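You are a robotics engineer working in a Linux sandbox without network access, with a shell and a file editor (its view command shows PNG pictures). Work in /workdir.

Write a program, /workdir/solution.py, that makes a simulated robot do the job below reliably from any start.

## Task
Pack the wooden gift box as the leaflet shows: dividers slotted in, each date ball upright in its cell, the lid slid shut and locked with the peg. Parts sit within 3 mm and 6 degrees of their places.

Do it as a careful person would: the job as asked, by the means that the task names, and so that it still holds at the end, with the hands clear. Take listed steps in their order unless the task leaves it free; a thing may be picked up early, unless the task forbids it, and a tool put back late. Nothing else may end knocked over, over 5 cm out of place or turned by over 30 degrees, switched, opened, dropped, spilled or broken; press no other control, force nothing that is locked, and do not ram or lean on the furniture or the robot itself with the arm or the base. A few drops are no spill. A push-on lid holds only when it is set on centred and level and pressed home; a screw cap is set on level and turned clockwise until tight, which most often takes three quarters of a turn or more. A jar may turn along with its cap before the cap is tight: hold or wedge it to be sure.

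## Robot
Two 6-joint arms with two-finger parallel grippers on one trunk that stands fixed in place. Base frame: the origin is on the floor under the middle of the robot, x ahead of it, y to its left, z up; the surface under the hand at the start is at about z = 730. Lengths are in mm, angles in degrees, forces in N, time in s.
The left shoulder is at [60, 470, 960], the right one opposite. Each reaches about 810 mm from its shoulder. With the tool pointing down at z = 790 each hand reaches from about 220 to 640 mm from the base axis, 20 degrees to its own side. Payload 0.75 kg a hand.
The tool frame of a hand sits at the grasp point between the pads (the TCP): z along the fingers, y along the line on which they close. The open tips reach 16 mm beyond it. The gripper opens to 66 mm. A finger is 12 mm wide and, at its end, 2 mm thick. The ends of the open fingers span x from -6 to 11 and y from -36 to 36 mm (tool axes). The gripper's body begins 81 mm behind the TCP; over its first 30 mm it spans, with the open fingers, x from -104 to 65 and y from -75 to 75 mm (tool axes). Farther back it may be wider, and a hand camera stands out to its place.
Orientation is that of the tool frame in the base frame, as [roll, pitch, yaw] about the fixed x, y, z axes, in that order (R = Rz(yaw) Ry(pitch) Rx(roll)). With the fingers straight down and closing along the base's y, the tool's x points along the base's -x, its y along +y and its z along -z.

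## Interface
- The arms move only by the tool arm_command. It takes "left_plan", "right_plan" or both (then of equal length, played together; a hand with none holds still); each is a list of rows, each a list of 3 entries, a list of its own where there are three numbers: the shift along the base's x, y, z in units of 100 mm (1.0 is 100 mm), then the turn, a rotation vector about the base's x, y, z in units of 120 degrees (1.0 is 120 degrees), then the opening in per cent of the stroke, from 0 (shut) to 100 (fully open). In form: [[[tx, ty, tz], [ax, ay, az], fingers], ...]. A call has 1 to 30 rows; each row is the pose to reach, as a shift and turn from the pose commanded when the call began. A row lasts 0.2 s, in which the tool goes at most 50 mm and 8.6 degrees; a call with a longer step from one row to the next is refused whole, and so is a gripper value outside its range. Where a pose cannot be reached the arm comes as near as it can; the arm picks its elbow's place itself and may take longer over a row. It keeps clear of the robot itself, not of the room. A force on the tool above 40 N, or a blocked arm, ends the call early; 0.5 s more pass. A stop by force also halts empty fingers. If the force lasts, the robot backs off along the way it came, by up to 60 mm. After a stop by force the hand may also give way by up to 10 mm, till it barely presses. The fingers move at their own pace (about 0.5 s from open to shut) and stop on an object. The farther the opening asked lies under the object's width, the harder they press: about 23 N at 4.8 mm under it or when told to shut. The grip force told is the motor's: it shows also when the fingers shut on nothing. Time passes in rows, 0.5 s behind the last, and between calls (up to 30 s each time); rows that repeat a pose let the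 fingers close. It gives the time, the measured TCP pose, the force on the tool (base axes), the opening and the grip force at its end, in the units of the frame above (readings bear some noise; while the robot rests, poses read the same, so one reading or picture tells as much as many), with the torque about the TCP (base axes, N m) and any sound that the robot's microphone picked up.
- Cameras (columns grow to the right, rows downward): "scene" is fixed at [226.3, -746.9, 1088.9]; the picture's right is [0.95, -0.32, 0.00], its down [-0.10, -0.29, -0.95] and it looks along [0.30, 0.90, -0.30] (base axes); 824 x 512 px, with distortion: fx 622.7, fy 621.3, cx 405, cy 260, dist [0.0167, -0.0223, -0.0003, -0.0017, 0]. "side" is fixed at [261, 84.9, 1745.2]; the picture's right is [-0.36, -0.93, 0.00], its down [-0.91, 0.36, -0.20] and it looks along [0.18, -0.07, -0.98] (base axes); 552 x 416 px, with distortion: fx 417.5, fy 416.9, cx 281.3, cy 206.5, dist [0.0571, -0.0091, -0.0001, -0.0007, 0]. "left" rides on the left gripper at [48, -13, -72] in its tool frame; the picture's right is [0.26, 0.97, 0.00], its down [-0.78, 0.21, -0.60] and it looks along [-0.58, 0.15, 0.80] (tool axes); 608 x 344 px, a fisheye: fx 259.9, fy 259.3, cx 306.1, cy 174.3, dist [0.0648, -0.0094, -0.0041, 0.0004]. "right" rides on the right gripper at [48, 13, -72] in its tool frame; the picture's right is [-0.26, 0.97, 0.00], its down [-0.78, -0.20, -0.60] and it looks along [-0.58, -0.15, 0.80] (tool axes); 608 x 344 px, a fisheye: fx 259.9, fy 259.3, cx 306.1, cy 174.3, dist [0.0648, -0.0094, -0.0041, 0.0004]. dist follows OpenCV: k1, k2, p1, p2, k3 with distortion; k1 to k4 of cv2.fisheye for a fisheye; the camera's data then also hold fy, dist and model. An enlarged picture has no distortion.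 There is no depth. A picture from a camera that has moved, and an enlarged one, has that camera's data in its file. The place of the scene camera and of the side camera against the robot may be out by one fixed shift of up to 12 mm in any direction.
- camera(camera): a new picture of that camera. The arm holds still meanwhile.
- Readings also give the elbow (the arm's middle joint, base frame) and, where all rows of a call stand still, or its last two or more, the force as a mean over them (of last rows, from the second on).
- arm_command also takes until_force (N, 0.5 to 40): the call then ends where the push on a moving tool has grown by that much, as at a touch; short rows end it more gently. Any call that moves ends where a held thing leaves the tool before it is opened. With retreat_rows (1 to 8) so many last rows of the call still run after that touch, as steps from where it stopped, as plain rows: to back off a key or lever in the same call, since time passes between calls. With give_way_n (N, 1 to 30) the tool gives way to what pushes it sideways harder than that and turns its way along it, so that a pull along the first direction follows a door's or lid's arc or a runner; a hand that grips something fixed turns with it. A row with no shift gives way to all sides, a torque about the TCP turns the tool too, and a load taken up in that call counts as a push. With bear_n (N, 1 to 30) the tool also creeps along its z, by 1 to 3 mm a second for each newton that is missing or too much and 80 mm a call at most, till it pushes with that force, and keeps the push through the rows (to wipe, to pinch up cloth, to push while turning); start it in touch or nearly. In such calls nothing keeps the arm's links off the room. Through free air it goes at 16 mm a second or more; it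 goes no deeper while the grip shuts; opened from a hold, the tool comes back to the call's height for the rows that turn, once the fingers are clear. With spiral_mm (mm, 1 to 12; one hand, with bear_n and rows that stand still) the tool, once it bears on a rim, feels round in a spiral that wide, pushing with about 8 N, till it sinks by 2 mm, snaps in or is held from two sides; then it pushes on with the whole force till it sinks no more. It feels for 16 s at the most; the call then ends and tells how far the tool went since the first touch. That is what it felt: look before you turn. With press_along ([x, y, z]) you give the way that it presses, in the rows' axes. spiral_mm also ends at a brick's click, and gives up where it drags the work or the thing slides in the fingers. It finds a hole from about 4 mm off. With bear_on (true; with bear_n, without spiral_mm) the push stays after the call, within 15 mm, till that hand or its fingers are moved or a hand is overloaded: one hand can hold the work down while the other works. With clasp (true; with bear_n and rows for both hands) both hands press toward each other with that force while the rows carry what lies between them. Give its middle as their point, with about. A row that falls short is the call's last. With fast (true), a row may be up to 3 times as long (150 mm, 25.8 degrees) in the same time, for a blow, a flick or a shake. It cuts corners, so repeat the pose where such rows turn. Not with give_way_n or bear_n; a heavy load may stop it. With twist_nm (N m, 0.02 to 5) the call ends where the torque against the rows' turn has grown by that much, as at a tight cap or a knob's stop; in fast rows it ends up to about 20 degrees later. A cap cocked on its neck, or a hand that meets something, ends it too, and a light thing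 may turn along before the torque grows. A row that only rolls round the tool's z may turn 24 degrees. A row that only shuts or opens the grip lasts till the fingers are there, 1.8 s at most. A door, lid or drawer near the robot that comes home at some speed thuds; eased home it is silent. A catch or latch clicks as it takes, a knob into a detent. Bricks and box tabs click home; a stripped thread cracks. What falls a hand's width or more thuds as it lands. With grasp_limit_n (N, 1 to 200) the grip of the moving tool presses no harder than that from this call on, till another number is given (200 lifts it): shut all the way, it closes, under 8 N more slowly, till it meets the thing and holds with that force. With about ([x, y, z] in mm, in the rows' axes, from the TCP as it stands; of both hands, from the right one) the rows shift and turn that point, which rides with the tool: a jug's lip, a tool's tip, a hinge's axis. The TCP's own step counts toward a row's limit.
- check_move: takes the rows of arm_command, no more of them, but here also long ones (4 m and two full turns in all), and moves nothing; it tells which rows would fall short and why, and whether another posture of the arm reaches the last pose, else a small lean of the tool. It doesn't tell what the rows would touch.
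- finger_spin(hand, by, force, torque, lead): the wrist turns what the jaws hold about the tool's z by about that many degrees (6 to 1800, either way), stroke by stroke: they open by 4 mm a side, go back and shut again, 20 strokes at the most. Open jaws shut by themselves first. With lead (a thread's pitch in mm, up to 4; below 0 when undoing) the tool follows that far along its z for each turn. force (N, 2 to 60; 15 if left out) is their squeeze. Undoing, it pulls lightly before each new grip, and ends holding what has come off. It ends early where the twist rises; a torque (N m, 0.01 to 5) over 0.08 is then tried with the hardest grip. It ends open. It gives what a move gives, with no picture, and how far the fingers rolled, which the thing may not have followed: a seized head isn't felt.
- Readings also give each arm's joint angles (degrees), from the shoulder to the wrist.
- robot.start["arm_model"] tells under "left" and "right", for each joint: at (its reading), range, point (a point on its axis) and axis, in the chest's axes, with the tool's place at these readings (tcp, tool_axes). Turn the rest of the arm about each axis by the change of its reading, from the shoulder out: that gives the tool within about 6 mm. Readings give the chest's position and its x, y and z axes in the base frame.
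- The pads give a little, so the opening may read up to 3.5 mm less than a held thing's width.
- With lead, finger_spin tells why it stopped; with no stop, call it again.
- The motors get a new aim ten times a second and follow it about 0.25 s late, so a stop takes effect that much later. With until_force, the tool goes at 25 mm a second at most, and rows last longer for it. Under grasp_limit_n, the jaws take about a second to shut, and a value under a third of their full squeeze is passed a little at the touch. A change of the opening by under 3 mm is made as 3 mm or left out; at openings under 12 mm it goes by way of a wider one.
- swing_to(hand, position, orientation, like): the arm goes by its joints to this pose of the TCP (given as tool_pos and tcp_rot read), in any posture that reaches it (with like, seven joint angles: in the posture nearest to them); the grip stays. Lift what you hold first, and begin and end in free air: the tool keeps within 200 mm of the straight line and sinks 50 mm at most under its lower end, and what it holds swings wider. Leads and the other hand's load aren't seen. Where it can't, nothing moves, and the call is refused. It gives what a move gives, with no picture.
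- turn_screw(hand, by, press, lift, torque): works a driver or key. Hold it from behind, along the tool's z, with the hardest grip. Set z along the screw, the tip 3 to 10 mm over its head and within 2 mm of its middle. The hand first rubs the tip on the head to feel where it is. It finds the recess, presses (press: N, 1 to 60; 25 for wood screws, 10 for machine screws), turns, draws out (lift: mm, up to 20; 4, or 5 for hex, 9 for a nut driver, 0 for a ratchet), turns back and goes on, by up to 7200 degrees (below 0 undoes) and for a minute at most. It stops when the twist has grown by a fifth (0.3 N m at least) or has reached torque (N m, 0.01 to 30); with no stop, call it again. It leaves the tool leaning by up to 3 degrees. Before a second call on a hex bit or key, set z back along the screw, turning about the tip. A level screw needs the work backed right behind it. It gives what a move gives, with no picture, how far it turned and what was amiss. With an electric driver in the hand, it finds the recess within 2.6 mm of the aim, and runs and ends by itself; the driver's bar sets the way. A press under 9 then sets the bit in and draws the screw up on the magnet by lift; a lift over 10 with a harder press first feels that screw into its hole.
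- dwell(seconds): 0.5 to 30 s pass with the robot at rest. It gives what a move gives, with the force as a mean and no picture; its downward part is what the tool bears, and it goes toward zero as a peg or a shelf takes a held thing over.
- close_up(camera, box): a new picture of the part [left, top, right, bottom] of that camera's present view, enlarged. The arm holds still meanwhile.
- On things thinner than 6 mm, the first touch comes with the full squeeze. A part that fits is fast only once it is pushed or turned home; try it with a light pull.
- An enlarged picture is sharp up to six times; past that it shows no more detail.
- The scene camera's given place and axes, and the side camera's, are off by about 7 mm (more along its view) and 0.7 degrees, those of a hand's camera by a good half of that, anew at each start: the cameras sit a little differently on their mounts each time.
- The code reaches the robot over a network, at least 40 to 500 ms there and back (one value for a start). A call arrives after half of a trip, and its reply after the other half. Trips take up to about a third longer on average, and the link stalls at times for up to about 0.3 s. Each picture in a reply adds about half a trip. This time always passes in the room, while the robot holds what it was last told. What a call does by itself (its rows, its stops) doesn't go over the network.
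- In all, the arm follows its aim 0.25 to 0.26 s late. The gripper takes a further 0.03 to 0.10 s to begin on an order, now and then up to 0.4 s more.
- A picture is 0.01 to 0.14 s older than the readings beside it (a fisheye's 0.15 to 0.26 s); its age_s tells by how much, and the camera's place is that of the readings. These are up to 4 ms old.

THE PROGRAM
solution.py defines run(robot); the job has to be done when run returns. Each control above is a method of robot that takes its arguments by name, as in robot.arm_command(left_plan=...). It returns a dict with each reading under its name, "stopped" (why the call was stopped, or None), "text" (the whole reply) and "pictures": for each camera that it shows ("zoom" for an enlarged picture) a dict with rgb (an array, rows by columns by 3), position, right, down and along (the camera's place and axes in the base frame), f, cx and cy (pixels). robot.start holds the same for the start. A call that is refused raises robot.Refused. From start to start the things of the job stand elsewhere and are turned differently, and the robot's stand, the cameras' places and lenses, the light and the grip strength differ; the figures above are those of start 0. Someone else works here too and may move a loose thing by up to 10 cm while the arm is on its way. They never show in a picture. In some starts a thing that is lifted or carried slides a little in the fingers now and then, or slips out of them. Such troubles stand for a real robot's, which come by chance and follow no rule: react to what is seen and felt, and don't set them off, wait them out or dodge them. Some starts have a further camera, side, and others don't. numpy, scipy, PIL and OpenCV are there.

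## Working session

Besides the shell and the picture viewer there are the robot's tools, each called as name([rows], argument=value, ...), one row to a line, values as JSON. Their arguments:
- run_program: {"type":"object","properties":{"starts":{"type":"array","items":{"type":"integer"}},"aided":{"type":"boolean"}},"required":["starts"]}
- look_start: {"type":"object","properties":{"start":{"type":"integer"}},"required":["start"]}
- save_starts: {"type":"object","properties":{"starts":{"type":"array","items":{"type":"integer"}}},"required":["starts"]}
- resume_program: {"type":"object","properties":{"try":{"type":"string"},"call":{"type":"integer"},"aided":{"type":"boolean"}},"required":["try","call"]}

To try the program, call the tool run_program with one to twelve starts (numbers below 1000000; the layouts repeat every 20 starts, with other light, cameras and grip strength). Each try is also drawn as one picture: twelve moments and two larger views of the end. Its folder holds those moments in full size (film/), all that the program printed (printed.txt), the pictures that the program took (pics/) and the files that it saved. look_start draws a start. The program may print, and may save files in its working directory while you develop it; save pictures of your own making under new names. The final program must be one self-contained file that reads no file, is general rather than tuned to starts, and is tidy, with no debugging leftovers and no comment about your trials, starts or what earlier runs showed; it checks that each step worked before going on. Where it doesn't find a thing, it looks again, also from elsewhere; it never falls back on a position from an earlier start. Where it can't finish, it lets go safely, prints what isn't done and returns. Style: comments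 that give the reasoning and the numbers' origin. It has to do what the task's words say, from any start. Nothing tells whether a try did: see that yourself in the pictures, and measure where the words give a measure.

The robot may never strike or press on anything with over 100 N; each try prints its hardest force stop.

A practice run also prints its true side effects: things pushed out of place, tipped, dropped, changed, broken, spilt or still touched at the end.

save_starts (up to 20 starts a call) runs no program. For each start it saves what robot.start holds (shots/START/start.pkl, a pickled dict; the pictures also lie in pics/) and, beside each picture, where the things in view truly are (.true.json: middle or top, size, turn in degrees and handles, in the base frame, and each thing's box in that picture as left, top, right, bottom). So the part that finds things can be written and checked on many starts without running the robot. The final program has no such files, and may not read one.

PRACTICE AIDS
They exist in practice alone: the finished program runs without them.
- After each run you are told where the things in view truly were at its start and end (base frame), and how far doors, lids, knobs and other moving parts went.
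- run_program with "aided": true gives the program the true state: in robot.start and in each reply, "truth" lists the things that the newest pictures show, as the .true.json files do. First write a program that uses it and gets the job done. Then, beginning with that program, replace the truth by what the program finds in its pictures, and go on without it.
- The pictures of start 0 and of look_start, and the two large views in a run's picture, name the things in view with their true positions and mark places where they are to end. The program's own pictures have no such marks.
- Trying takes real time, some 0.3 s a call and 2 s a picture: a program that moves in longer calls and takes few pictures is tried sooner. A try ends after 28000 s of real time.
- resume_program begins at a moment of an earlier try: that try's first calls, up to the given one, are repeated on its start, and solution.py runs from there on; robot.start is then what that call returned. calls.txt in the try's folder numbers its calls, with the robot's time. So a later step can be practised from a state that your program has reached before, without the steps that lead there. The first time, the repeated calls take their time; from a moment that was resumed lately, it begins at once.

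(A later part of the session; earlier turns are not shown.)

```bash
cd /workdir; cat src/d_arm.py; cat src/a_base.py
```

```text
# ---------------------------------------------------------------- the arms

DOWN = turn(y=180)  # the tool with its fingers straight down, closing along y
STROKE = 66.0
TIPS = np.array([4.0, 0.0, 16.0])  # the point midway between the fingertips, in the tool's frame
JOINTS = [0, 1, 3, 4, 5, 6]  # the third of the seven readings belongs to no joint


def aim(x, y, z, yaw=0.0, tilt=0.0, roll=0.0):
    """A tool pose: the camera looks along yaw, and tilt swings the fingertips that way."""
    return shift(x, y, z) @ turn(z=yaw) @ turn(y=-tilt) @ turn(x=roll) @ DOWN


def grasp(x, y, z, yaw=0.0, tilt=0.0, roll=0.0, depth=0.0):
    """As aim, but x, y, z is to lie between the pads, depth mm behind the fingertips."""
    return aim(x, y, z, yaw, tilt, roll) @ shift(z=depth) @ shift(*-TIPS)


class Chain:
    """An arm's kinematics, from the model that the robot gives."""

    def __init__(self, start, side):
        model = start["arm_model"][side]
        chest = shift(*start["chest position"])
        self.rest = np.array(model["at"])[JOINTS]
        self.range = np.array(model["range"])[JOINTS]
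        self.points = put(chest, model["point"])[JOINTS]
        self.axes = unit(np.array(model["axis"])[JOINTS])
        self.tool = chest @ shift(*model["tcp"])
        self.tool[:3, :3] = Rotation.from_matrix(np.array(model["tool_axes"]).T).as_matrix()

    def forward(self, angles):
        """The tool's pose and its Jacobian (mm and degrees for each degree of a joint)."""
        pose, axes, points = np.eye(4), [], []
        for axis, point, angle in zip(self.axes, self.points, angles - self.rest):
            axes.append(pose[:3, :3] @ axis)
            points.append(put(pose, point))
            pose = pose @ shift(*point) @ turn(*(axis * angle)) @ shift(*-point)
        pose = pose @ self.tool
        return pose, np.c_[np.radians(np.cross(axes, pose[:3, 3] - np.array(points))), axes].T

    def inverse(self, goal, angles):
        """Joint angles for the pose, by damped Newton steps from a guess; None if out of reach."""
        angles = np.array(angles, float)
        for _ in range(40):
            pose, jacobian = self.forward(angles)
            error = gap(goal, pose)
            if np.abs(error).max() < 1e-3:
                return angles
            change = np.linalg.solve(jacobian.T @ jacobian + 1e-4 * np.eye(6), jacobian.T @ error)
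            angles += change * min(1, 12 / np.abs(change).max())
        return None


class Arm:
    """One arm, steered joint by joint.

    Two faults of the joints are made up for. Their readings are off by some degrees: offset, found
    from pictures of the box. And each stops short of its command by a lag that depends on the way
    it came: bias and play, learnt from every free move.
    """

    def __init__(self, robot, side):
        self.robot, self.side = robot, side
        self.sign = 1 if side == "left" else -1
        self.chain = Chain(robot.start, side)
        self.offset = np.zeros(6)
        # First guesses, from the lag of moving each joint to and fro: half its dead band, and
        # that band's middle, which is off where the arm's weight makes shoulder and elbow sag.
        self.play = np.array([0.11, 0.8, 0.35, 0.2, 0.15, 0.15])
        self.bias = np.array([0, -1.1, -0.45, 0, 0, 0])
        self.asked = STROKE  # the opening that goes with every row
        self.load = self.held = self.source = None  # what it holds, its pose in the hand, whence
        self.slipped = False
        self.read(robot.start)
        self.command = self.pose
        self.whole = View(robot.start["pictures"][side])
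        self.eye = inv(self.pose) @ self.whole.pose  # the camera's pose on the hand

    @property
    def pose(self):
        """The tool's true pose, as far as the offsets are known."""
        return self.chain.forward(self.angles + self.offset)[0]

    def read(self, reply):
        self.reply = reply
        told = shift(*reply[self.side + "_tool_pos"])
        told[:3, :3] = Rotation.from_euler("xyz", reply[self.side + "_tcp_rot"], degrees=True).as_matrix()
        # The pose is told more finely than the joint angles are.
        coarse = np.array(reply[self.side + "_joint angles"])[JOINTS]
        fine = self.chain.inverse(told, coarse)
        self.angles = coarse if fine is None else fine
        self.opening = reply[self.side + "_opening"]

    def solve(self, goal, guess=None):
        """Joint readings that put the tool at goal; None if that leaves no room for the lag."""
        guess = self.angles if guess is None else guess
        angles = self.chain.inverse(goal, guess + self.offset)
        if angles is None:
            return None
        angles = angles - self.offset
        low, high = self.chain.range.T
        within = (angles > low + 3).all() and (angles < high - 2).all()
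        # A nearly straight elbow (under 15 degrees) answers small moves with large swings.
        return angles if within and angles[2] > 15 else None

    def reaches(self, goal):
        """Whether the arm gets there with 12 mm to spare, both farther out and nearer in."""
        spare = 12 * unit(goal[:3, 3] - self.chain.points[1])
        # The wrist, 200 mm behind the tool, never gets 600 mm from the shoulder: a quick first test.
        if norm(put(goal, (0, 0, -200)) - self.chain.points[1]) > 600:
            return False
        # A nearly straight wrist (under 20 degrees) has to spin the forearm for small moves.
        postures = (self.solve(shift(*by) @ goal) for by in (spare, -spare))
        return all(angles is not None and angles[4] > 20 for angles in postures)

    def swing(self, goal):
        """Go to a pose given outright, in the start's posture; after that the command is known."""
        angles = Rotation.from_matrix(goal[:3, :3]).as_euler("xyz", degrees=True)
        posture = self.robot.start[self.side + "_joint angles"]
        self.read(self.robot.swing_to(hand=self.side, position=goal[:3, 3].tolist(),
                                      orientation=angles.tolist(), like=posture))
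        self.command = goal

    def send(self, poses, **options):
        """Command the poses, one a row; steps near a row's limit (50 mm, 8.6 degrees) are split."""
        poses = [part for step in zip([self.command] + poses, poses) for part in line(*step, 45, 8)]
        for first in range(0, len(poses), 30):
            batch = poses[first:first + 30]
            gaps = [gap(pose, self.command) for pose in batch]
            rows = [[(g[:3] / 100).tolist(), (g[3:] / 120).tolist(), 100 * self.asked / STROKE]
                    for g in gaps]
            self.read(self.robot.arm_command(**{self.side + "_plan": rows}, **options))
            self.command = batch[-1]
            # A row that falls short ends the call as well, but only the reply's text tells so.
            why = self.reply["stopped"] or ("out of reach" if "out of reach" in self.reply["text"] else "")
            # The thinnest load, a divider, reads 1.7 mm or more.
            if self.load and (self.opening < 0.8 or "left the tool" in why):
                why, self.load, self.slipped = f"the {self.load.name} has slipped out", None, True
            if why:
                # Good enough to get clear by; the next swing makes the command known again.
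                self.command = self.chain.forward(self.angles + self.bias)[0]
                raise Trouble(f"the {self.side} arm was stopped: {why}")

    def follow(self, path, free=True):
        """Run through rows of joint angles, each joint's command led by its lag.

        free says that the tool touches nothing, so that what it misses by is the joints' doing.
        """
        rows, lead, last = [], np.zeros(6), self.angles
        for angles in path:
            # Moves under a quarter of an encoder step (0.09 degrees) aren't worth setting off.
            moving = np.abs(angles - last) > 0.02
            lead = np.where(moving, np.sign(angles - last), lead)
            last = np.where(moving, angles, last)
            rows.append(angles + self.bias + lead * self.play)
        # Once the arm has caught up, the command goes back to mid-band, where it doesn't creep.
        before, pulled = self.angles, rows[-1]
        rows += [pulled, pulled, path[-1] + self.bias]
        self.send([self.chain.forward(row)[0] for row in rows])
        if free:
            # A joint that ran shows its lag; one that stuck only shows that its lag is larger.
            miss = pulled - self.angles - self.bias - lead * self.play
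            ran = lead * (self.angles - before) > 0.1
            miss = np.clip(miss * (ran | (miss * lead > 0)) * np.abs(lead), -0.6, 0.6)
            # Friction varies from move to move, so only a part of each miss is learnt.
            self.bias += 0.45 * miss
            self.play = np.clip(self.play + 0.15 * miss * lead, 0.08, 1.5)

    def move(self, *goals, pace=30.0, free=True):
        """Go along straight lines through the goals, pace mm or 5 degrees a row at most."""
        path = [self.angles]
        for start, goal in zip((self.pose,) + goals, goals):
            for pose in line(start, goal, pace, 5):
                angles = self.solve(pose, path[-1])
                if angles is None:
                    raise Trouble(f"the {self.side} arm doesn't reach {goal[:3, 3].round()}")
                # No joint may turn much faster than the tool, or the row would fall short.
                rows = 1 + int(np.abs(angles - path[-1]).max() / 8)
                path += list(np.linspace(path[-1], angles, rows + 1)[1:])
        self.follow(path[1:], free)

    def settle(self, goal, within=0.5, height=1.0, tries=5):
        """Trim the pose till it is that near to goal, sideways and in height.

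        Shoulder and elbow move in jerks of about 1 mm. While the height is right they stay put
        and the wrist trims the place, at the cost of a few tenths of a degree of lean.
        """
        for _ in range(tries):
            pose, jacobian = self.chain.forward(self.angles + self.offset)
            error = gap(goal, pose)
            # Half a degree of heading shifts the end of a divider or lid by most of a mm.
            if norm(error[:2]) < within and abs(error[2]) < height and abs(error[5]) < 0.5 * within:
                return
            weights = np.array([1, 1, 0.3, 0.5, 0.5, 2])
            joints = [0, 3, 4, 5]
            trim = np.zeros(6)
            trim[joints] = np.linalg.lstsq(jacobian[:, joints] * weights[:, None], error * weights, None)[0]
            left = error - jacobian @ trim
            if abs(left[2]) < height and norm(left[3:]) < 0.8 and norm(trim) < 3:
                self.follow([self.angles + trim])
            else:
                self.move(goal)

    def grip(self, opening, **options):
        """Open or shut the fingers; three rows are as long as their whole stroke takes."""
        self.asked = opening
        self.send([self.command] * 3, **options)

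    def release(self, opening):
        self.load = None
        self.grip(opening)

    def carry(self, *goals, **options):
        """Move so that the load, not the tool, goes through the goals."""
        self.move(*(goal @ inv(self.held) for goal in goals), **options)

    def rise(self, by):
        self.move(shift(z=by) @ self.pose, pace=15)

    def look(self, at=None, size=344):
        """A picture from the hand camera, or size pixels square of it round a point, enlarged."""
        camera = self.pose @ self.eye
        if at is None:
            view = View(self.robot.camera(camera=self.side)["pictures"][self.side])
        else:
            corner = np.clip(self.whole.pixels(put(inv(camera), at)) - size / 2, 0,
                             (self.whole.width - size, self.whole.height - size)).astype(int)
            part = corner.tolist() + (corner + size).tolist()
            view = View(self.robot.close_up(camera=self.side, box=part)["pictures"]["zoom"])
        view.pose = camera
        view.hands = [(hand_shape(self.opening), self.pose)]
        return view

    def peer(self, size=344):
        """An enlarged picture of what is between the fingers and round them."""
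        return self.look(put(self.pose, TIPS), size)

    def see_eye(self):
        """The camera's true pose on the hand, from the outline of the open fingers, or None."""
        view, outline = self.look(put(self.pose, (0, 0, 12)), 300), FingerOutline(self.opening)
        view.blind[:] = 0
        # A hand camera sits about 4 mm and 0.4 degrees off its given place, but may be off by three
        # times that; one search finds it within about 8 mm of its beginning.
        fit = better(*(view.fit(outline, self.pose @ shift(x, y), slack(4, 5, 0.3, 0.3))
                       for x, y in ((0, 0), (7, 7), (7, -7), (-7, 7), (-7, -7))))
        # A wrong fit lays the outline on one finger only: half of its edges.
        return inv(fit.pose) @ view.pose if fit.share > 0.65 else None


def calibrate_joints(arms, sightings, place):
    """Set the joint offsets under which all sightings show one thing standing level on the table.

    A sighting holds the arm, its joint readings, and the fitted pose in the tool's frame with its
    standard errors. place is a guess of the thing's pose; the better one is returned.
    """
    def misfit(values):
        thing = place @ shift(*values[:2]) @ turn(z=values[2])
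        offsets = values[3:].reshape(-1, 6)
        # The offsets are known to turn the tool by some degrees yet shift it only by some mm, so
        # they sit mostly in the wrist. The joints' play adds 0.7 mm and 0.2 degrees to a sighting.
        rows = [(offsets / [1.5, 1, 1, 4, 4, 4]).ravel()]
        for arm, angles, seen, spread in sightings:
            tool = arm.chain.forward(angles + offsets[arms.index(arm)])[0]
            rows.append(gap(tool @ seen, thing) / (spread + slack(0.7, 0.7, 0.2, 0.2)))
            rows.append(gap(tool, arm.chain.forward(angles)[0])[:3] / 30)
        return np.concatenate(rows)

    first = np.concatenate([np.zeros(3)] + [arm.offset for arm in arms])
    values = least_squares(misfit, first, loss="soft_l1", ftol=1e-3).x
    for arm, offset in zip(arms, values[3:].reshape(-1, 6)):
        arm.offset = offset
    return place @ shift(*values[:2]) @ turn(z=values[2])
"""Pack the gift box as its leaflet shows: dividers, date balls, lid and peg.

The parts fit more finely than the arms move: a divider has 0.5 mm of play, while the joint readings
put a fingertip some mm and degrees off. So nothing is placed by the readings alone. The edges of a
model of each thing are fitted to the hand cameras' pictures, the held part and the box in the same
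picture, and the arm is steered by the difference.

The box is first drawn to where both arms reach all of it. The left arm then slots in the dividers
and the lid, the right arm sets the balls and the peg, and the idle hand lends its camera. Every
step ends with a look that checks it. Trouble of any kind ends a step: the hands get clear, the box
is found anew, and the step goes on from what is then seen and held.

Lengths are in mm and angles in degrees. Poses are 4 x 4 matrices, in the base frame unless another
is named. The things' sizes and colours are measured in enlarged hand camera pictures.
"""
import itertools
from functools import partial

import cv2
import numpy as np
from scipy.ndimage import gaussian_filter1d
from scipy.optimize import least_squares
from scipy.spatial.transform import Rotation

inv = np.linalg.inv
norm = np.linalg.norm


class Trouble(Exception):
    """A step can't go on as planned."""


# ---------------------------------------------------------------- poses

def shift(x=0.0, y=0.0, z=0.0):
    pose = np.eye(4)
    pose[:3, 3] = x, y, z
    return pose


def turn(x=0.0, y=0.0, z=0.0):
    """The pose that turns by the rotation vector (x, y, z)."""
    pose = np.eye(4)
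    pose[:3, :3] = cv2.Rodrigues(np.radians([x, y, z]))[0]
    return pose


def step_pose(six):
    """The pose of a shift and a rotation vector."""
    return shift(*six[:3]) @ turn(*six[3:])


def rotvec(pose):
    return Rotation.from_matrix(pose[:3, :3]).as_rotvec(degrees=True)


def gap(goal, now):
    """Shift and turn, in the axes of the frame that both are given in, that take now to goal."""
    return np.r_[goal[:3, 3] - now[:3, 3], rotvec(goal[:3, :3] @ now[:3, :3].T)]


def moved(pose, six):
    """The inverse of gap: pose shifted, and turned about its own origin, in its parent's axes."""
    new = turn(*six[3:]) @ pose
    new[:3, 3] = pose[:3, 3] + six[:3]
    return new


def line(start, goal, pace, turning):
    """Poses along the straight way to goal, at most pace mm and turning degrees apart."""
    six = gap(goal, start)
    count = int(np.ceil(max(1, norm(six[:3]) / pace, norm(six[3:]) / turning)))
    return [moved(start, six * k / count) for k in range(1, count + 1)]


def put(pose, points):
    """Points that are given in a pose's frame, in its parent's."""
    return np.asarray(points, float) @ pose[:3, :3].T + pose[:3, 3]


def heading(pose):
    return np.degrees(np.arctan2(pose[1, 0], pose[0, 0]))


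def lean(pose):
    return np.degrees(np.arccos(np.clip(pose[2, 2], -1, 1)))


def upright(pose, z=None):
    """The level pose with the same place and heading, at height z if that is given."""
    return shift(pose[0, 3], pose[1, 3], pose[2, 3] if z is None else z) @ turn(z=heading(pose))


def slack(side, height=0.1, tip=0.1, spin=0.1):
    """How far an expected pose may be off: standard errors along and about its own three axes."""
    return np.array([side, side, height, tip, tip, spin])


def unit(vectors):
    return vectors / np.maximum(norm(vectors, axis=-1, keepdims=True), 1e-9)
```

```bash
cd /workdir; cat dev/rec.py; cat dev/i7.py; cat dev/i8.py; cat dev/ed.py; cat dev/final.py; ls runs | tail -30
```

```text
# ======== development harness
import pickle,base64,traceback,hashlib,sys,zlib,time as _time
np.set_printoptions(precision=1,suppress=True,linewidth=200)
REC=[]; MOVES=[]; CALLS=[0]; LOG=open('log.txt','w'); CLOCK=[0]; SHAPES={}
def log(*a): print(CALLS[0],*a,file=LOG); LOG.flush()
class Counted:
    def __init__(s,r): s.r=r; s.start=r.start; s.Refused=r.Refused
    def __getattr__(s,n):
        f=getattr(s.r,n)
        def g(**k):
            CALLS[0]+=1; r=f(**k); CLOCK[0]=r.get('clock',CLOCK[0])
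            if r.get('stopped'): log('STOP',n,r['stopped'])
            t=r.get('text','')
            if n=='arm_command' and ('short' in t or 'reach' in t): log('TEXT',t[:t.find('clock')][:400].replace('\n',' '))
            for l in t.split('\n'):
                if 'sound' in l.lower() or 'heard' in l.lower(): log('SOUND',l[:200])
            if 'truth' in r and r['truth']: TRUTH[:]=r['truth']
            return r
        return g
TRUTH=[]
def caller():
    f=sys._getframe(2); out=[]
    while f and len(out)<2:
        if f.f_code.co_name not in('locate','see_box','see_load','<listcomp>','<genexpr>','run','persist','exp'): out.append(f.f_code.co_name)
        f=f.f_back
    return '<'.join(out)
def pack(sh): return SHAPES.setdefault(id(sh),(sh,(type(sh).__name__,sh.__dict__)))[1]
_fit=View.fit
def fit_(self,shape,prior,doubt,others=(),enough=0.75):
    f=_fit(self,shape,prior,doubt,others,enough); c=caller(); name=getattr(shape,'name','fingers')
    if not hasattr(self,'md5'): self.md5=hashlib.md5(np.ascontiguousarray(self.rgb)).hexdigest()
    REC.append(dict(call=CALLS[0],md5=self.md5,pose=self.pose,shape=pack(shape),prior=prior,doubt=doubt,fit=f.pose,share=f.share,count=f.count,others=[(pack(s),p) for s,p in others],hands=[(pack(s),p) for s,p in self.hands],by=c))
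    log(f'#{len(REC)-1}',c,name.replace(' ','_'),'%.2f'%f.share,f.count,gap(inv(prior)@f.pose,np.eye(4)),'@',f.pose[:3,3]); return f
View.fit=fit_
_grip=Arm.grip
def grip_(self,opening,**k): _grip(self,opening,**k); log('grip',self.side,round(opening,1),'->',self.opening,self.reply[self.side+'_grasp_force'])
Arm.grip=grip_
_follow=Arm.follow
def follow_(self,path,free=True):
    want=self.chain.forward(path[-1]+self.offset)[0]; was=self.pose
    b0,p0,a0=self.bias.copy(),self.play.copy(),self.angles
    _follow(self,path,free); MOVES.append((self.side,a0,np.array(path[-3:]),b0,p0,self.angles,free,bool(self.load))); log('  move',self.side[0],caller(),want[:3,3],'by %.1f'%norm(gap(want,was)[:3]),'miss',gap(self.pose,want)[:3],'F',np.array(self.reply[self.side+'_contact_force']))
def follow__(self,path,free=True):
    try: follow_(self,path,free)
    finally:
        if np.abs(self.angles-path[-1]).max()>5: log('ASTRAY',self.angles,path[-1],self.reply['text'][:1500].replace('\n',' '))
Arm.follow=follow__
def small(v):
    return dict(rgb=np.zeros((v.height,v.width,3),np.uint8),f=v.focal[0],fy=v.focal[1],cx=v.centre[0]+.5*v.fisheye,cy=v.centre[1]+.5*v.fisheye,dist=v.dist,model='fisheye' if v.fisheye else '',position=v.pose[:3,3],right=v.pose[:3,0],down=v.pose[:3,1],along=v.pose[:3,2])
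def save(job,index,key=None):
    st={k:v for k,v in job.__dict__.items() if k not in('left','right','arms','robot','box_shape','balls')}
    st['balls']={k:(s.own,p) for k,(s,p) in job.balls.items()}
    for A in job.arms:
        d={k:v for k,v in A.__dict__.items() if k not in('robot','chain','whole','reply')}; d['load']=A.load and pack(A.load); d['chain']=A.chain.__dict__; d['whole']=small(A.whole); d['reply']={k:v for k,v in A.reply.items() if k not in('pictures','text','truth')}; st[A.side]=d
    st['calls']=CALLS[0]; st['index']=index
    st['again']=key is not None
    STATES[key or index]=(CALLS[0],base64.b64encode(zlib.compress(pickle.dumps(st))).decode())
STATES={}
def unpack(p):
    cls=globals()[p[0]]; s=cls.__new__(cls); s.__dict__.update(p[1]); return s
NOW=[]
def restore(robot,txt):
    st=pickle.loads(zlib.decompress(base64.b64decode(txt))); job=Packer.__new__(Packer); CALLS[0]=st.pop('calls'); index=st.pop('index')
    for side in ('left','right'):
        d=st.pop(side); A=Arm.__new__(Arm); A.__dict__.update(d); A.robot=robot; A.load=d['load'] and unpack(d['load']); A.chain=Chain.__new__(Chain); A.chain.__dict__.update(d['chain']); A.whole=View(d['whole']); setattr(job,side,A)
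    job.vacant=[]; job.pegged=job.left.slipped=False; job.right.__dict__.setdefault('slipped',False)
    job.__dict__.update(st); job.robot=robot; job.arms=(job.left,job.right); job.build([]); job.balls={k:(Ball(o),p) for k,(o,p) in job.balls.items()}
    return job,index
_print=print
def print(*a,**k):
    if 'file' not in k: log('PRINT',*a)
    if NOW and str(a[0]).startswith('Trouble with'): report(NOW[0].robot,None); save(*NOW,key=-CALLS[0])
    _print(*a,**k)
def run(robot):
    robot=Counted(robot); job,index=restore(robot,STATE) if 'STATE' in globals() else (Packer(robot),0)
    try:
        if 'exp' in globals(): return exp(robot,job)
        steps=job.steps()
        if 'PATCH' in globals():
            r=robot.dwell(seconds=.5)
            for a in job.arms: a.read(r); a.command=a.chain.forward(a.angles+a.bias)[0]; a.asked=a.opening
            job.__dict__.update(PATCH,again=1)
        if job.__dict__.pop('again',0): job.recover()
        for k in range(index,min(len(steps),globals().get('UNTIL',99))):
            save(job,k); NOW[:]=job,k
            log('STEP',k,steps[k][0],'t=%d'%CLOCK[0])
            if not job.persist(*steps[k]):
                print('Not done from',k,steps[k][0]); job.let_go(); break
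            if 16<=k<17: report(robot,False)
            if k==0: log('CAL',job.left.offset,job.right.offset)
            if 'balls' in steps[k][0]: log('BALLS',{c:(p[:2,3]-(53*c[0],59*c[1])).round(1).tolist() for c,(s,p) in job.balls.items()})
        else:
            if not any(a.load for a in job.arms): save(job,k+1)
    except Exception: traceback.print_exc(limit=-3,file=sys.stdout)
    finally:
        try: report(robot)
        except Exception: traceback.print_exc(limit=-1,file=sys.stdout)
        pickle.dump(dict(fits=REC,moves=MOVES,states=STATES),open('out.pkl','wb'))
def report(robot,end=True):
    if not robot.start.get('truth'): return
    T={}
    for cam in ('scene','left','right')[:3 if end else 1]:
        for t in robot.camera(camera=cam).get('truth') or []: T[t['name'],tuple(t['centre'])]=t
    T=list(T.values()); log('TRUTHS',[(t['name'],t['centre'],t['yaw'],t['tilt']) for t in T])
    if end is None: return
    b=[t for t in T if 'box' in t['name']][0]; yaw=(b['yaw']+45)%90-45; B=shift(*b['centre'][:2],730)@turn(z=yaw)@shift(y=-2.5); out=[]
    for t in T:
        p=put(inv(B),t['centre']); n=t['name']
        if 'ball' in n: r,c=round(p[0]/53),round(p[1]/59); e=p-(53*r,59*c,22); n=n[:4]+'%+d%+d'%(r,c)
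        elif 'long' in n: e=p-(np.sign(p[0])*26.5,0,18); n='long'
        elif 'short' in n: e=p-(0,np.sign(p[1])*29.5,18); n='short'
        elif 'lid' in n: e=p-(0,5.5,53); n='lid'
        elif 'peg' in n: e=p-(-53.3,98,54); n='peg'
        else: continue
        out.append('%s %.1f,%.1f,%.0f%s'%(n,*e,' T%d'%t['tilt'] if t['tilt'] else ''))
    log('RESULT box',b['centre'][:2],yaw,' | '.join(sorted(out)))
from lib import *
# the lid's nose as each logged run measured it, and as a wide re-fit of the same picture does
for name in sys.argv[1:]:
    R=Run(name); box=None; print(name)
    for k,d in enumerate(R.fits):
        if 'measure' not in d['by']: continue
        if d['shape'][0]!='Lid': box=d['fit']; continue
        nose=lambda p:(put(inv(box)@p,(0,NOSE_Y,SILL_Z))-(0,NOSE_Y,SILL_Z)).round(1)
        v=R[k]; g=better(*(v.fit(LID,d['prior']@shift(x),[3,4,3,1,1,1],v.others,enough=.95) for x in (0,-4,4)))
        print(' #%d %.2f %d'%(k,d['share'],d['count']),nose(d['fit']),rotvec(inv(box)@d['fit']).round(1),'| %.2f %d'%(g.share,g.count),nose(g.pose),rotvec(inv(box)@g.pose).round(1),'sd',g.spread[:3].round(1),'box',box[:2,3].round())
from lib import *
s=pickle.load(open('/workdir/shots/16/start.pkl','rb'))
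class Rb: start=s
A=Arm(Rb,'right'); R=Run('063_start156'); v=R[435]; v.blind[:]=0; S=[o for o in v.others if o[0].name=='box'][0][0]
rng=np.random.default_rng(0); E=[np.array(e)*7 for e in itertools.product((-1,1),repeat=3)]
c0=v.centre.copy(); 
def spread(spot,opening,e,lid):
    cam=spot@shift(*e)@A.eye; b=inv(cam)
    c=put(b,(0,BAR_Y,SILL_Z)); v.centre=np.array([303.5,303.5])-c[:2]/c[2]*v.focal
    P,px,n,_=LID.edges(v,b@lid,[(S,b),(hand_shape(opening),b@spot)])
    J=pixel_slopes(v,b@lid,P,px,n); C=inv(J.T@J+np.eye(6)/9)
    sd=np.sqrt(np.diag(C)); return max(sd[0],sd[2],sd[1]/3),sd[5]
out=[]
for opening,x,y,z,yaw,tilt in itertools.product((66,0),(0,25),(-10,15),(130,150),(90,),(25,32,39)):
    spot=aim(x,y,z,yaw,tilt)
    ok=all(A.reaches(WORK@shift(dx,11)@turn(z=a)@spot) for dx,a in ((16,-5),(16,5),(-16,5)))
    if not ok: continue
    r=np.array([spread(spot,opening,e,lid_pose(*p)) for e in E for p in ((194,-1,1.5),(194,7,1.5))])
    out.append((r[:,0].max(),np.median(r[:,0]),r[:,1].max(),opening,x,y,z,yaw,tilt))
for o in sorted(out): print('%.2f %.2f %.2f'%o[:3],o[3:])
print(v.focal,v.width)
def sub(path, old, new):
    path='/workdir/'+path; s=open(path).read(); assert s.count(old)==1,(path,old,s.count(old)); open(path,'w').write(s.replace(old,new))
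def between(path, a, b, new):
    path='/workdir/'+path; s=open(path).read(); i=s.index(a); j=s.index(b,i) if b else len(s); open(path,'w').write(s[:i]+new+s[j:])
import numpy as np, itertools
from scipy.optimize import least_squares
# start: box(x,y,turned) | 4 dividers | coconut x3, pistachio x3, cocoa x3 | lid | peg
D='''
100 375 29 -90 401 26 375 55 348 26 375 -4 321 -32 375 26 428 85 428 27 375 -33 323 85 375 84 322 26 429 -33 375 32 322 124
101 371 26 -90 345 24 371 54 397 24 371 -5 318 -36 371 24 424 84 425 24 371 -35 317 83 318 23 370 82 424 -33 371 29 317 122
102 389 26 -89 416 24 390 -6 363 23 389 54 338 -36 390 25 441 85 442 25 390 -34 335 82 389 83 337 24 443 -34 389 29 335 121
103 387 24 -89 361 21 387 -8 413 22 387 51 335 -37 387 22 438 81 441 22 388 -37 333 81 388 81 335 22 441 -35 387 27 333 119
104 381 26 -89 408 24 382 -6 355 24 382 53 330 -35 381 25 434 83 436 25 382 -35 328 82 382 82 329 22 436 -35 381 29 327 121
105 376 35 -87 402 35 377 4 349 32 374 62 327 -29 376 33 426 96 430 36 380 -27 319 88 372 92 322 29 431 -23 375 39 317 128
106 381 34 -88 408 32 383 1 355 30 380 61 332 -28 381 32 433 93 436 34 383 -28 326 88 379 90 329 29 436 -25 381 37 324 128
107 378 25 -90 404 23 378 -6 351 23 378 52 326 -35 379 24 432 82 377 -36 432 23 325 83 379 81 325 24 430 -36 378 28 325 121
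108 375 14 -91 402 11 375 -18 349 12 376 41 322 -47 375 10 430 70 429 11 375 -48 323 71 375 71 323 11 427 -47 375 17 323 110
109 379 26 -89 406 25 379 54 353 24 380 -6 328 -36 379 24 431 85 433 25 379 -36 324 82 379 84 326 24 434 -35 379 29 324 121
110 371 22 -89 345 19 372 -10 398 19 371 49 320 -40 372 19 425 79 425 20 372 -40 317 79 370 78 318 18 425 -40 372 24 318 116
111 375 34 -87 402 32 377 2 349 30 374 60 326 -29 376 32 425 93 429 34 379 -28 318 87 374 90 324 28 432 -25 375 36 318 127
112 374 32 -90 400 30 374 1 347 30 374 59 321 -28 374 30 428 89 428 30 375 -29 321 88 375 89 322 28 427 -30 374 35 320 127
113 377 30 -90 351 27 378 57 404 27 378 -2 326 -32 378 28 431 86 430 29 378 -32 324 87 324 27 377 86 431 -30 377 33 324 126
'''
try: D+=open('/workdir/dev/final_more.txt').read()
except OSError: pass
C=[[(1,1),(0,0),(-1,-1)],[(-1,1),(0,-1),(1,0)],[(1,-1),(-1,0),(0,1)]]
DV=np.array([(26.5,0),(-26.5,0),(0,29.5),(0,-29.5)])
for l in D.strip().split('\n'):
    if not l.strip(): continue
    v=np.array(l.split(),float); s=int(v[0]); box=v[1:3]; yaw=v[3]+90; P=v[4:].reshape(-1,2)
    def loc(p,q):
        a=np.radians(q[2]); R=np.array([[np.cos(a),-np.sin(a)],[np.sin(a),np.cos(a)]]); return (p-q[:2])@R
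    def near(p,S): S=np.array(S,float); return p-S[np.linalg.norm(S-p,axis=1).argmin()]
    def res(q): return np.r_[loc(box,q)-(0,2.5),(q[2]-yaw),np.ravel([near(p,DV) for p in loc(P[:4],q)])*.7,(loc(P[14],q)-(-53.3,98))*.7]
    q=least_squares(res,np.r_[box-(0,2.5),yaw]).x
    L=loc(P,q)
    dv=max(np.hypot(*near(p,DV)) for p in L[:4])
    e=[]
    for k in range(3):
        S=np.array(C[k])*(53,59); got=sorted(int(np.linalg.norm(S-p,axis=1).argmin()) for p in L[4+3*k:7+3*k]); assert got==[0,1,2]
        e+=[np.hypot(*near(p,S)) for p in L[4+3*k:7+3*k]]
    print(s,'dividers %.1f  balls max %.1f mean %.1f  lid %.1f  peg %.1f'%(dv,max(e),np.mean(e),np.hypot(*(L[13]-(0,5.5))),np.hypot(*(L[14]-(-53.3,98)))))
059_start200
059_start201
059_start202
060_start129
060_start130
061_start134
061_start135
061_start136
061_start137
061_start138
061_start139
061_start140
061_start141
061_start142
061_start143
061_start144
061_start145
062_start146
062_start147
062_start148
062_start149
062_start150
062_start151
062_start152
062_start153
062_start154
062_start155
062_start156
062_start157
063_start156
```

```bash
cd /workdir/dev; python3 i7.py 063_start156 060_start130 060_start129; sed -n 1,340p ../src/b_view.py | head -0; cat lib.py
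```

```text
063_start156
 #427 0.88 469 [  4.4 215.5  18.8] [-1.3 -1.8  0.3] | 0.89 472 [  4.4 215.6  18.8] [-1.3 -1.8  0.3] sd [0.2 0.6 0.2] box [371.  26.]
 #429 0.92 457 [  1.5 193.    6.6] [ 1.8 -0.1  0.1] | 0.92 456 [  1.5 192.9   6.6] [ 1.8 -0.1  0.1] sd [0.9 2.4 1.1] box [370.  25.]
 #431 0.92 453 [  1.  194.1   6.6] [1.8 0.1 0. ] | 0.91 456 [  1.7 195.4   5.8] [1.9 0.2 0.1] sd [0.9 2.4 1.1] box [370.  25.]
 #433 0.93 458 [ -0.7 195.    6.2] [ 1.9  0.6 -0.1] | 0.93 462 [  0.8 197.7   4.5] [2.2 0.7 0.1] sd [0.9 2.4 1.1] box [370.  25.]
 #435 0.96 473 [  1.2 193.6  -0.1] [1.4 0.  0.2] | 0.96 477 [  1.9 194.9  -1. ] [1.5 0.1 0.3] sd [0.9 2.3 1.1] box [369.  25.]
 #437 0.96 473 [  0.6 194.6  -1. ] [1.7 0.2 0.2] | 0.96 475 [  1.8 196.8  -2.5] [2.  0.3 0.4] sd [0.9 2.3 1.2] box [369.  24.]
 #439 0.95 461 [  0.4 169.7  -0.6] [1.2 0.  0.1] | 0.95 464 [  0.7 170.1  -0.9] [1.2 0.1 0.2] sd [0.8 2.  1.1] box [369.  24.]
 #441 0.82 393 [ -0.2 135.5   0.4] [0.1 0.2 0.3] | 0.82 395 [ -0.3 135.5   0.4] [0.1 0.2 0.3] sd [0.1 0.2 0.1] box [369.  24.]
060_start130
 #464 0.81 544 [  2.4 214.2  16. ] [ 0.5 -0.6  0.2] | 0.82 544 [  2.5 214.1  16. ] [ 0.5 -0.6  0.2] sd [0.1 0.2 0.1] box [376.  30.]
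 #466 0.84 519 [ -1.4 193.7   7.1] [ 1.8 -0.  -0.3] | 0.84 519 [ -1.4 193.7   7.1] [ 1.8 -0.  -0.3] sd [0.1 0.3 0.1] box [376.  29.]
 #468 0.85 531 [  0.5 194.1   8.3] [1.5 0.1 0.1] | 0.85 531 [  0.5 194.1   8.3] [1.5 0.1 0.1] sd [0.1 0.3 0.1] box [375.  29.]
 #470 0.89 550 [ -0.3 194.7  -0.2] [1.1 0.1 0.2] | 0.90 555 [ -0.2 194.7  -0.3] [1.1 0.1 0.3] sd [0.1 0.3 0.1] box [375.  29.]
 #472 0.89 518 [  0.3 168.7   0.7] [ 0.9  0.1 -0.1] | 0.89 518 [  0.3 168.7   0.7] [ 0.9  0.1 -0.2] sd [0.1 0.3 0.1] box [375.  29.]
 #474 0.81 403 [ -0.5 135.3   1.1] [ 0.1  0.1 -0. ] | 0.81 404 [ -0.5 135.3   1. ] [ 0.1  0.1 -0. ] sd [0.1 0.4 0.2] box [375.  29.]
060_start129
 #410 0.89 608 [  2.4 215.9  16.5] [-0.5 -0.6  0.1] | 0.89 609 [  2.4 215.9  16.5] [-0.5 -0.6  0.1] sd [0.1 0.3 0.1] box [371.  27.]
 #412 0.88 561 [  2.1 193.6   7.8] [ 1.5 -0.   0.2] | 0.89 572 [  2.1 193.7   7.7] [ 1.5 -0.   0.2] sd [0.1 0.2 0.1] box [371.  27.]
 #414 0.88 556 [  0.3 193.8   7.8] [ 1.5  0.1 -0.2] | 0.90 564 [  0.4 193.9   7.7] [ 1.5  0.1 -0.1] sd [0.1 0.3 0.1] box [371.  27.]
 #416 0.91 564 [ -1.  193.6   2.7] [ 0.8  0.6 -0.2] | 0.91 565 [ -1.  193.5   2.8] [ 0.8  0.6 -0.2] sd [0.1 0.3 0.1] box [371.  27.]
 #418 0.83 515 [ -0.4 193.8  -0. ] [1.7 0.3 0.1] | 0.84 520 [ -0.4 193.8  -0. ] [1.7 0.3 0.1] sd [0.1 0.3 0.1] box [371.  26.]
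 #420 0.92 542 [ -0.3 169.   -0.4] [ 1.2 -0.1 -0.1] | 0.93 544 [ -0.3 169.   -0.4] [ 1.2 -0.1 -0.1] sd [0.1 0.3 0.1] box [370.  26.]
 #422 0.80 428 [ -0.6 134.8   0.4] [-0.4  0.   0.1] | 0.80 428 [ -0.6 134.8   0.5] [-0.4  0.   0.1] sd [0.1 0.2 0.1] box [370.  26.]
import glob,pickle,sys,time,json,os,hashlib
sys.path.insert(0,'/workdir/dev')
for f in sorted(glob.glob('/workdir/src/[a-y]_*.py')): exec(compile(open(f).read(),f,'exec'))
from mont import mont
np.set_printoptions(precision=2,suppress=True,linewidth=200)
def pic(path):
    d=json.load(open(path.replace('.png','.json'))); d['rgb']=cv2.imread(path)[:,:,::-1].copy(); return View(d)
def unpack(p):
    cls=globals()[p[0]]; s=cls.__new__(cls); s.__dict__.update(p[1]); return s
class Run:
    def __init__(s,name):
        s.dir=sorted(glob.glob(f"/workdir/runs/{name}*"))[0]; s.fits=pickle.load(open(s.dir+'/out.pkl','rb'))['fits']
        idx=s.dir+'/index.json'
        if not os.path.exists(idx): json.dump({hashlib.md5(np.ascontiguousarray(cv2.imread(f)[:,:,::-1])).hexdigest():f for f in glob.glob(s.dir+'/pics/*.png')},open(idx,'w'))
        s.index=json.load(open(idx))
    def __getitem__(s,k):
        d=s.fits[k]; v=pic(s.index[d['md5']]); v.pose=d['pose']; v.hands=[(unpack(a),p) for a,p in d['hands']]
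        v.shape=unpack(d['shape']); v.others=[(unpack(a),p) for a,p in d['others']]; v.prior=d['prior']; v.fitted=d['fit']; v.doubt=d['doubt']; v.by=d['by']; v.share=d['share']; v.call=d['call']
        return v
def show(v,items=None,w=400,gain=1.2,crop=None):
    im=np.clip(v.rgb*gain,0,255).astype(np.uint8); x0=y0=0
    if crop: x0,y0,x1,y1=[int(c*n) for c,n in zip(crop,(v.width,v.height)*2)]; im=im[y0:y1,x0:x1]
    scale=w/im.shape[1]; im=np.ascontiguousarray(cv2.resize(im,None,fx=scale,fy=scale,interpolation=cv2.INTER_CUBIC if scale>1 else cv2.INTER_AREA))
    b=inv(v.pose); oth=[(s,b@p) for s,p in getattr(v,'others',[])+v.hands]
    for shape,T in ([(v.shape,v.fitted)] if items is None else items):
        P,px,n,st=shape.edges(v,b@T,oth)
        if not len(P): continue
        off,found=edge_offsets(v,px,n,st,2)
        for u,ok in zip((px-[x0,y0]+.5)*scale-.5,found&(abs(off)<1)):
            if 0<=u[0]<im.shape[1]-1 and 0<=u[1]<im.shape[0]-1: im[int(round(u[1])),int(round(u[0]))]=(0,255,255) if ok else (255,0,255)
    return im
def fitw(im,w): return cv2.resize(im,(w,int(im.shape[0]*w/im.shape[1])),interpolation=cv2.INTER_AREA)
def snaps(name):
    R=Run(name); out=[]
    for d in pickle.load(open(R.dir+'/snaps.pkl','rb')):
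        v=pic(R.index[d['md5']]); v.pose=d['pose']; v.tool=d['tool']; v.hands=[(hand_shape(d['opening']),d['tool'])]; v.truth=d['truth']; v.tag=d['tag']; out.append(v)
    return out
def rehand(v):
    h,T=v.hands[0]
    if len(h.low)==16: v.hands=[(hand_shape(2*(1-h.high[0,1])),T)]
    return v
def dots(v,items=None,w=600,gain=1.3):
    im=np.ascontiguousarray(cv2.resize(np.clip(v.rgb*gain,0,255).astype(np.uint8),(w,w*v.height//v.width))); b=inv(v.pose)
    for shape,T in ([(v.shape,v.fitted)] if items is None else items):
        P,px,n,st=shape.edges(v,b@T,[(s,b@p) for s,p in getattr(v,'others',[])+v.hands])
        if not len(P): continue
        off,found=edge_offsets(v,px,n,st,2)
        for u,ok in zip((px+.5)*w/v.width-.5,found&(abs(off)<1)): cv2.circle(im,tuple(int(round(c)) for c in u),1,(0,255,255) if ok else (255,0,255),-1)
    return im
```

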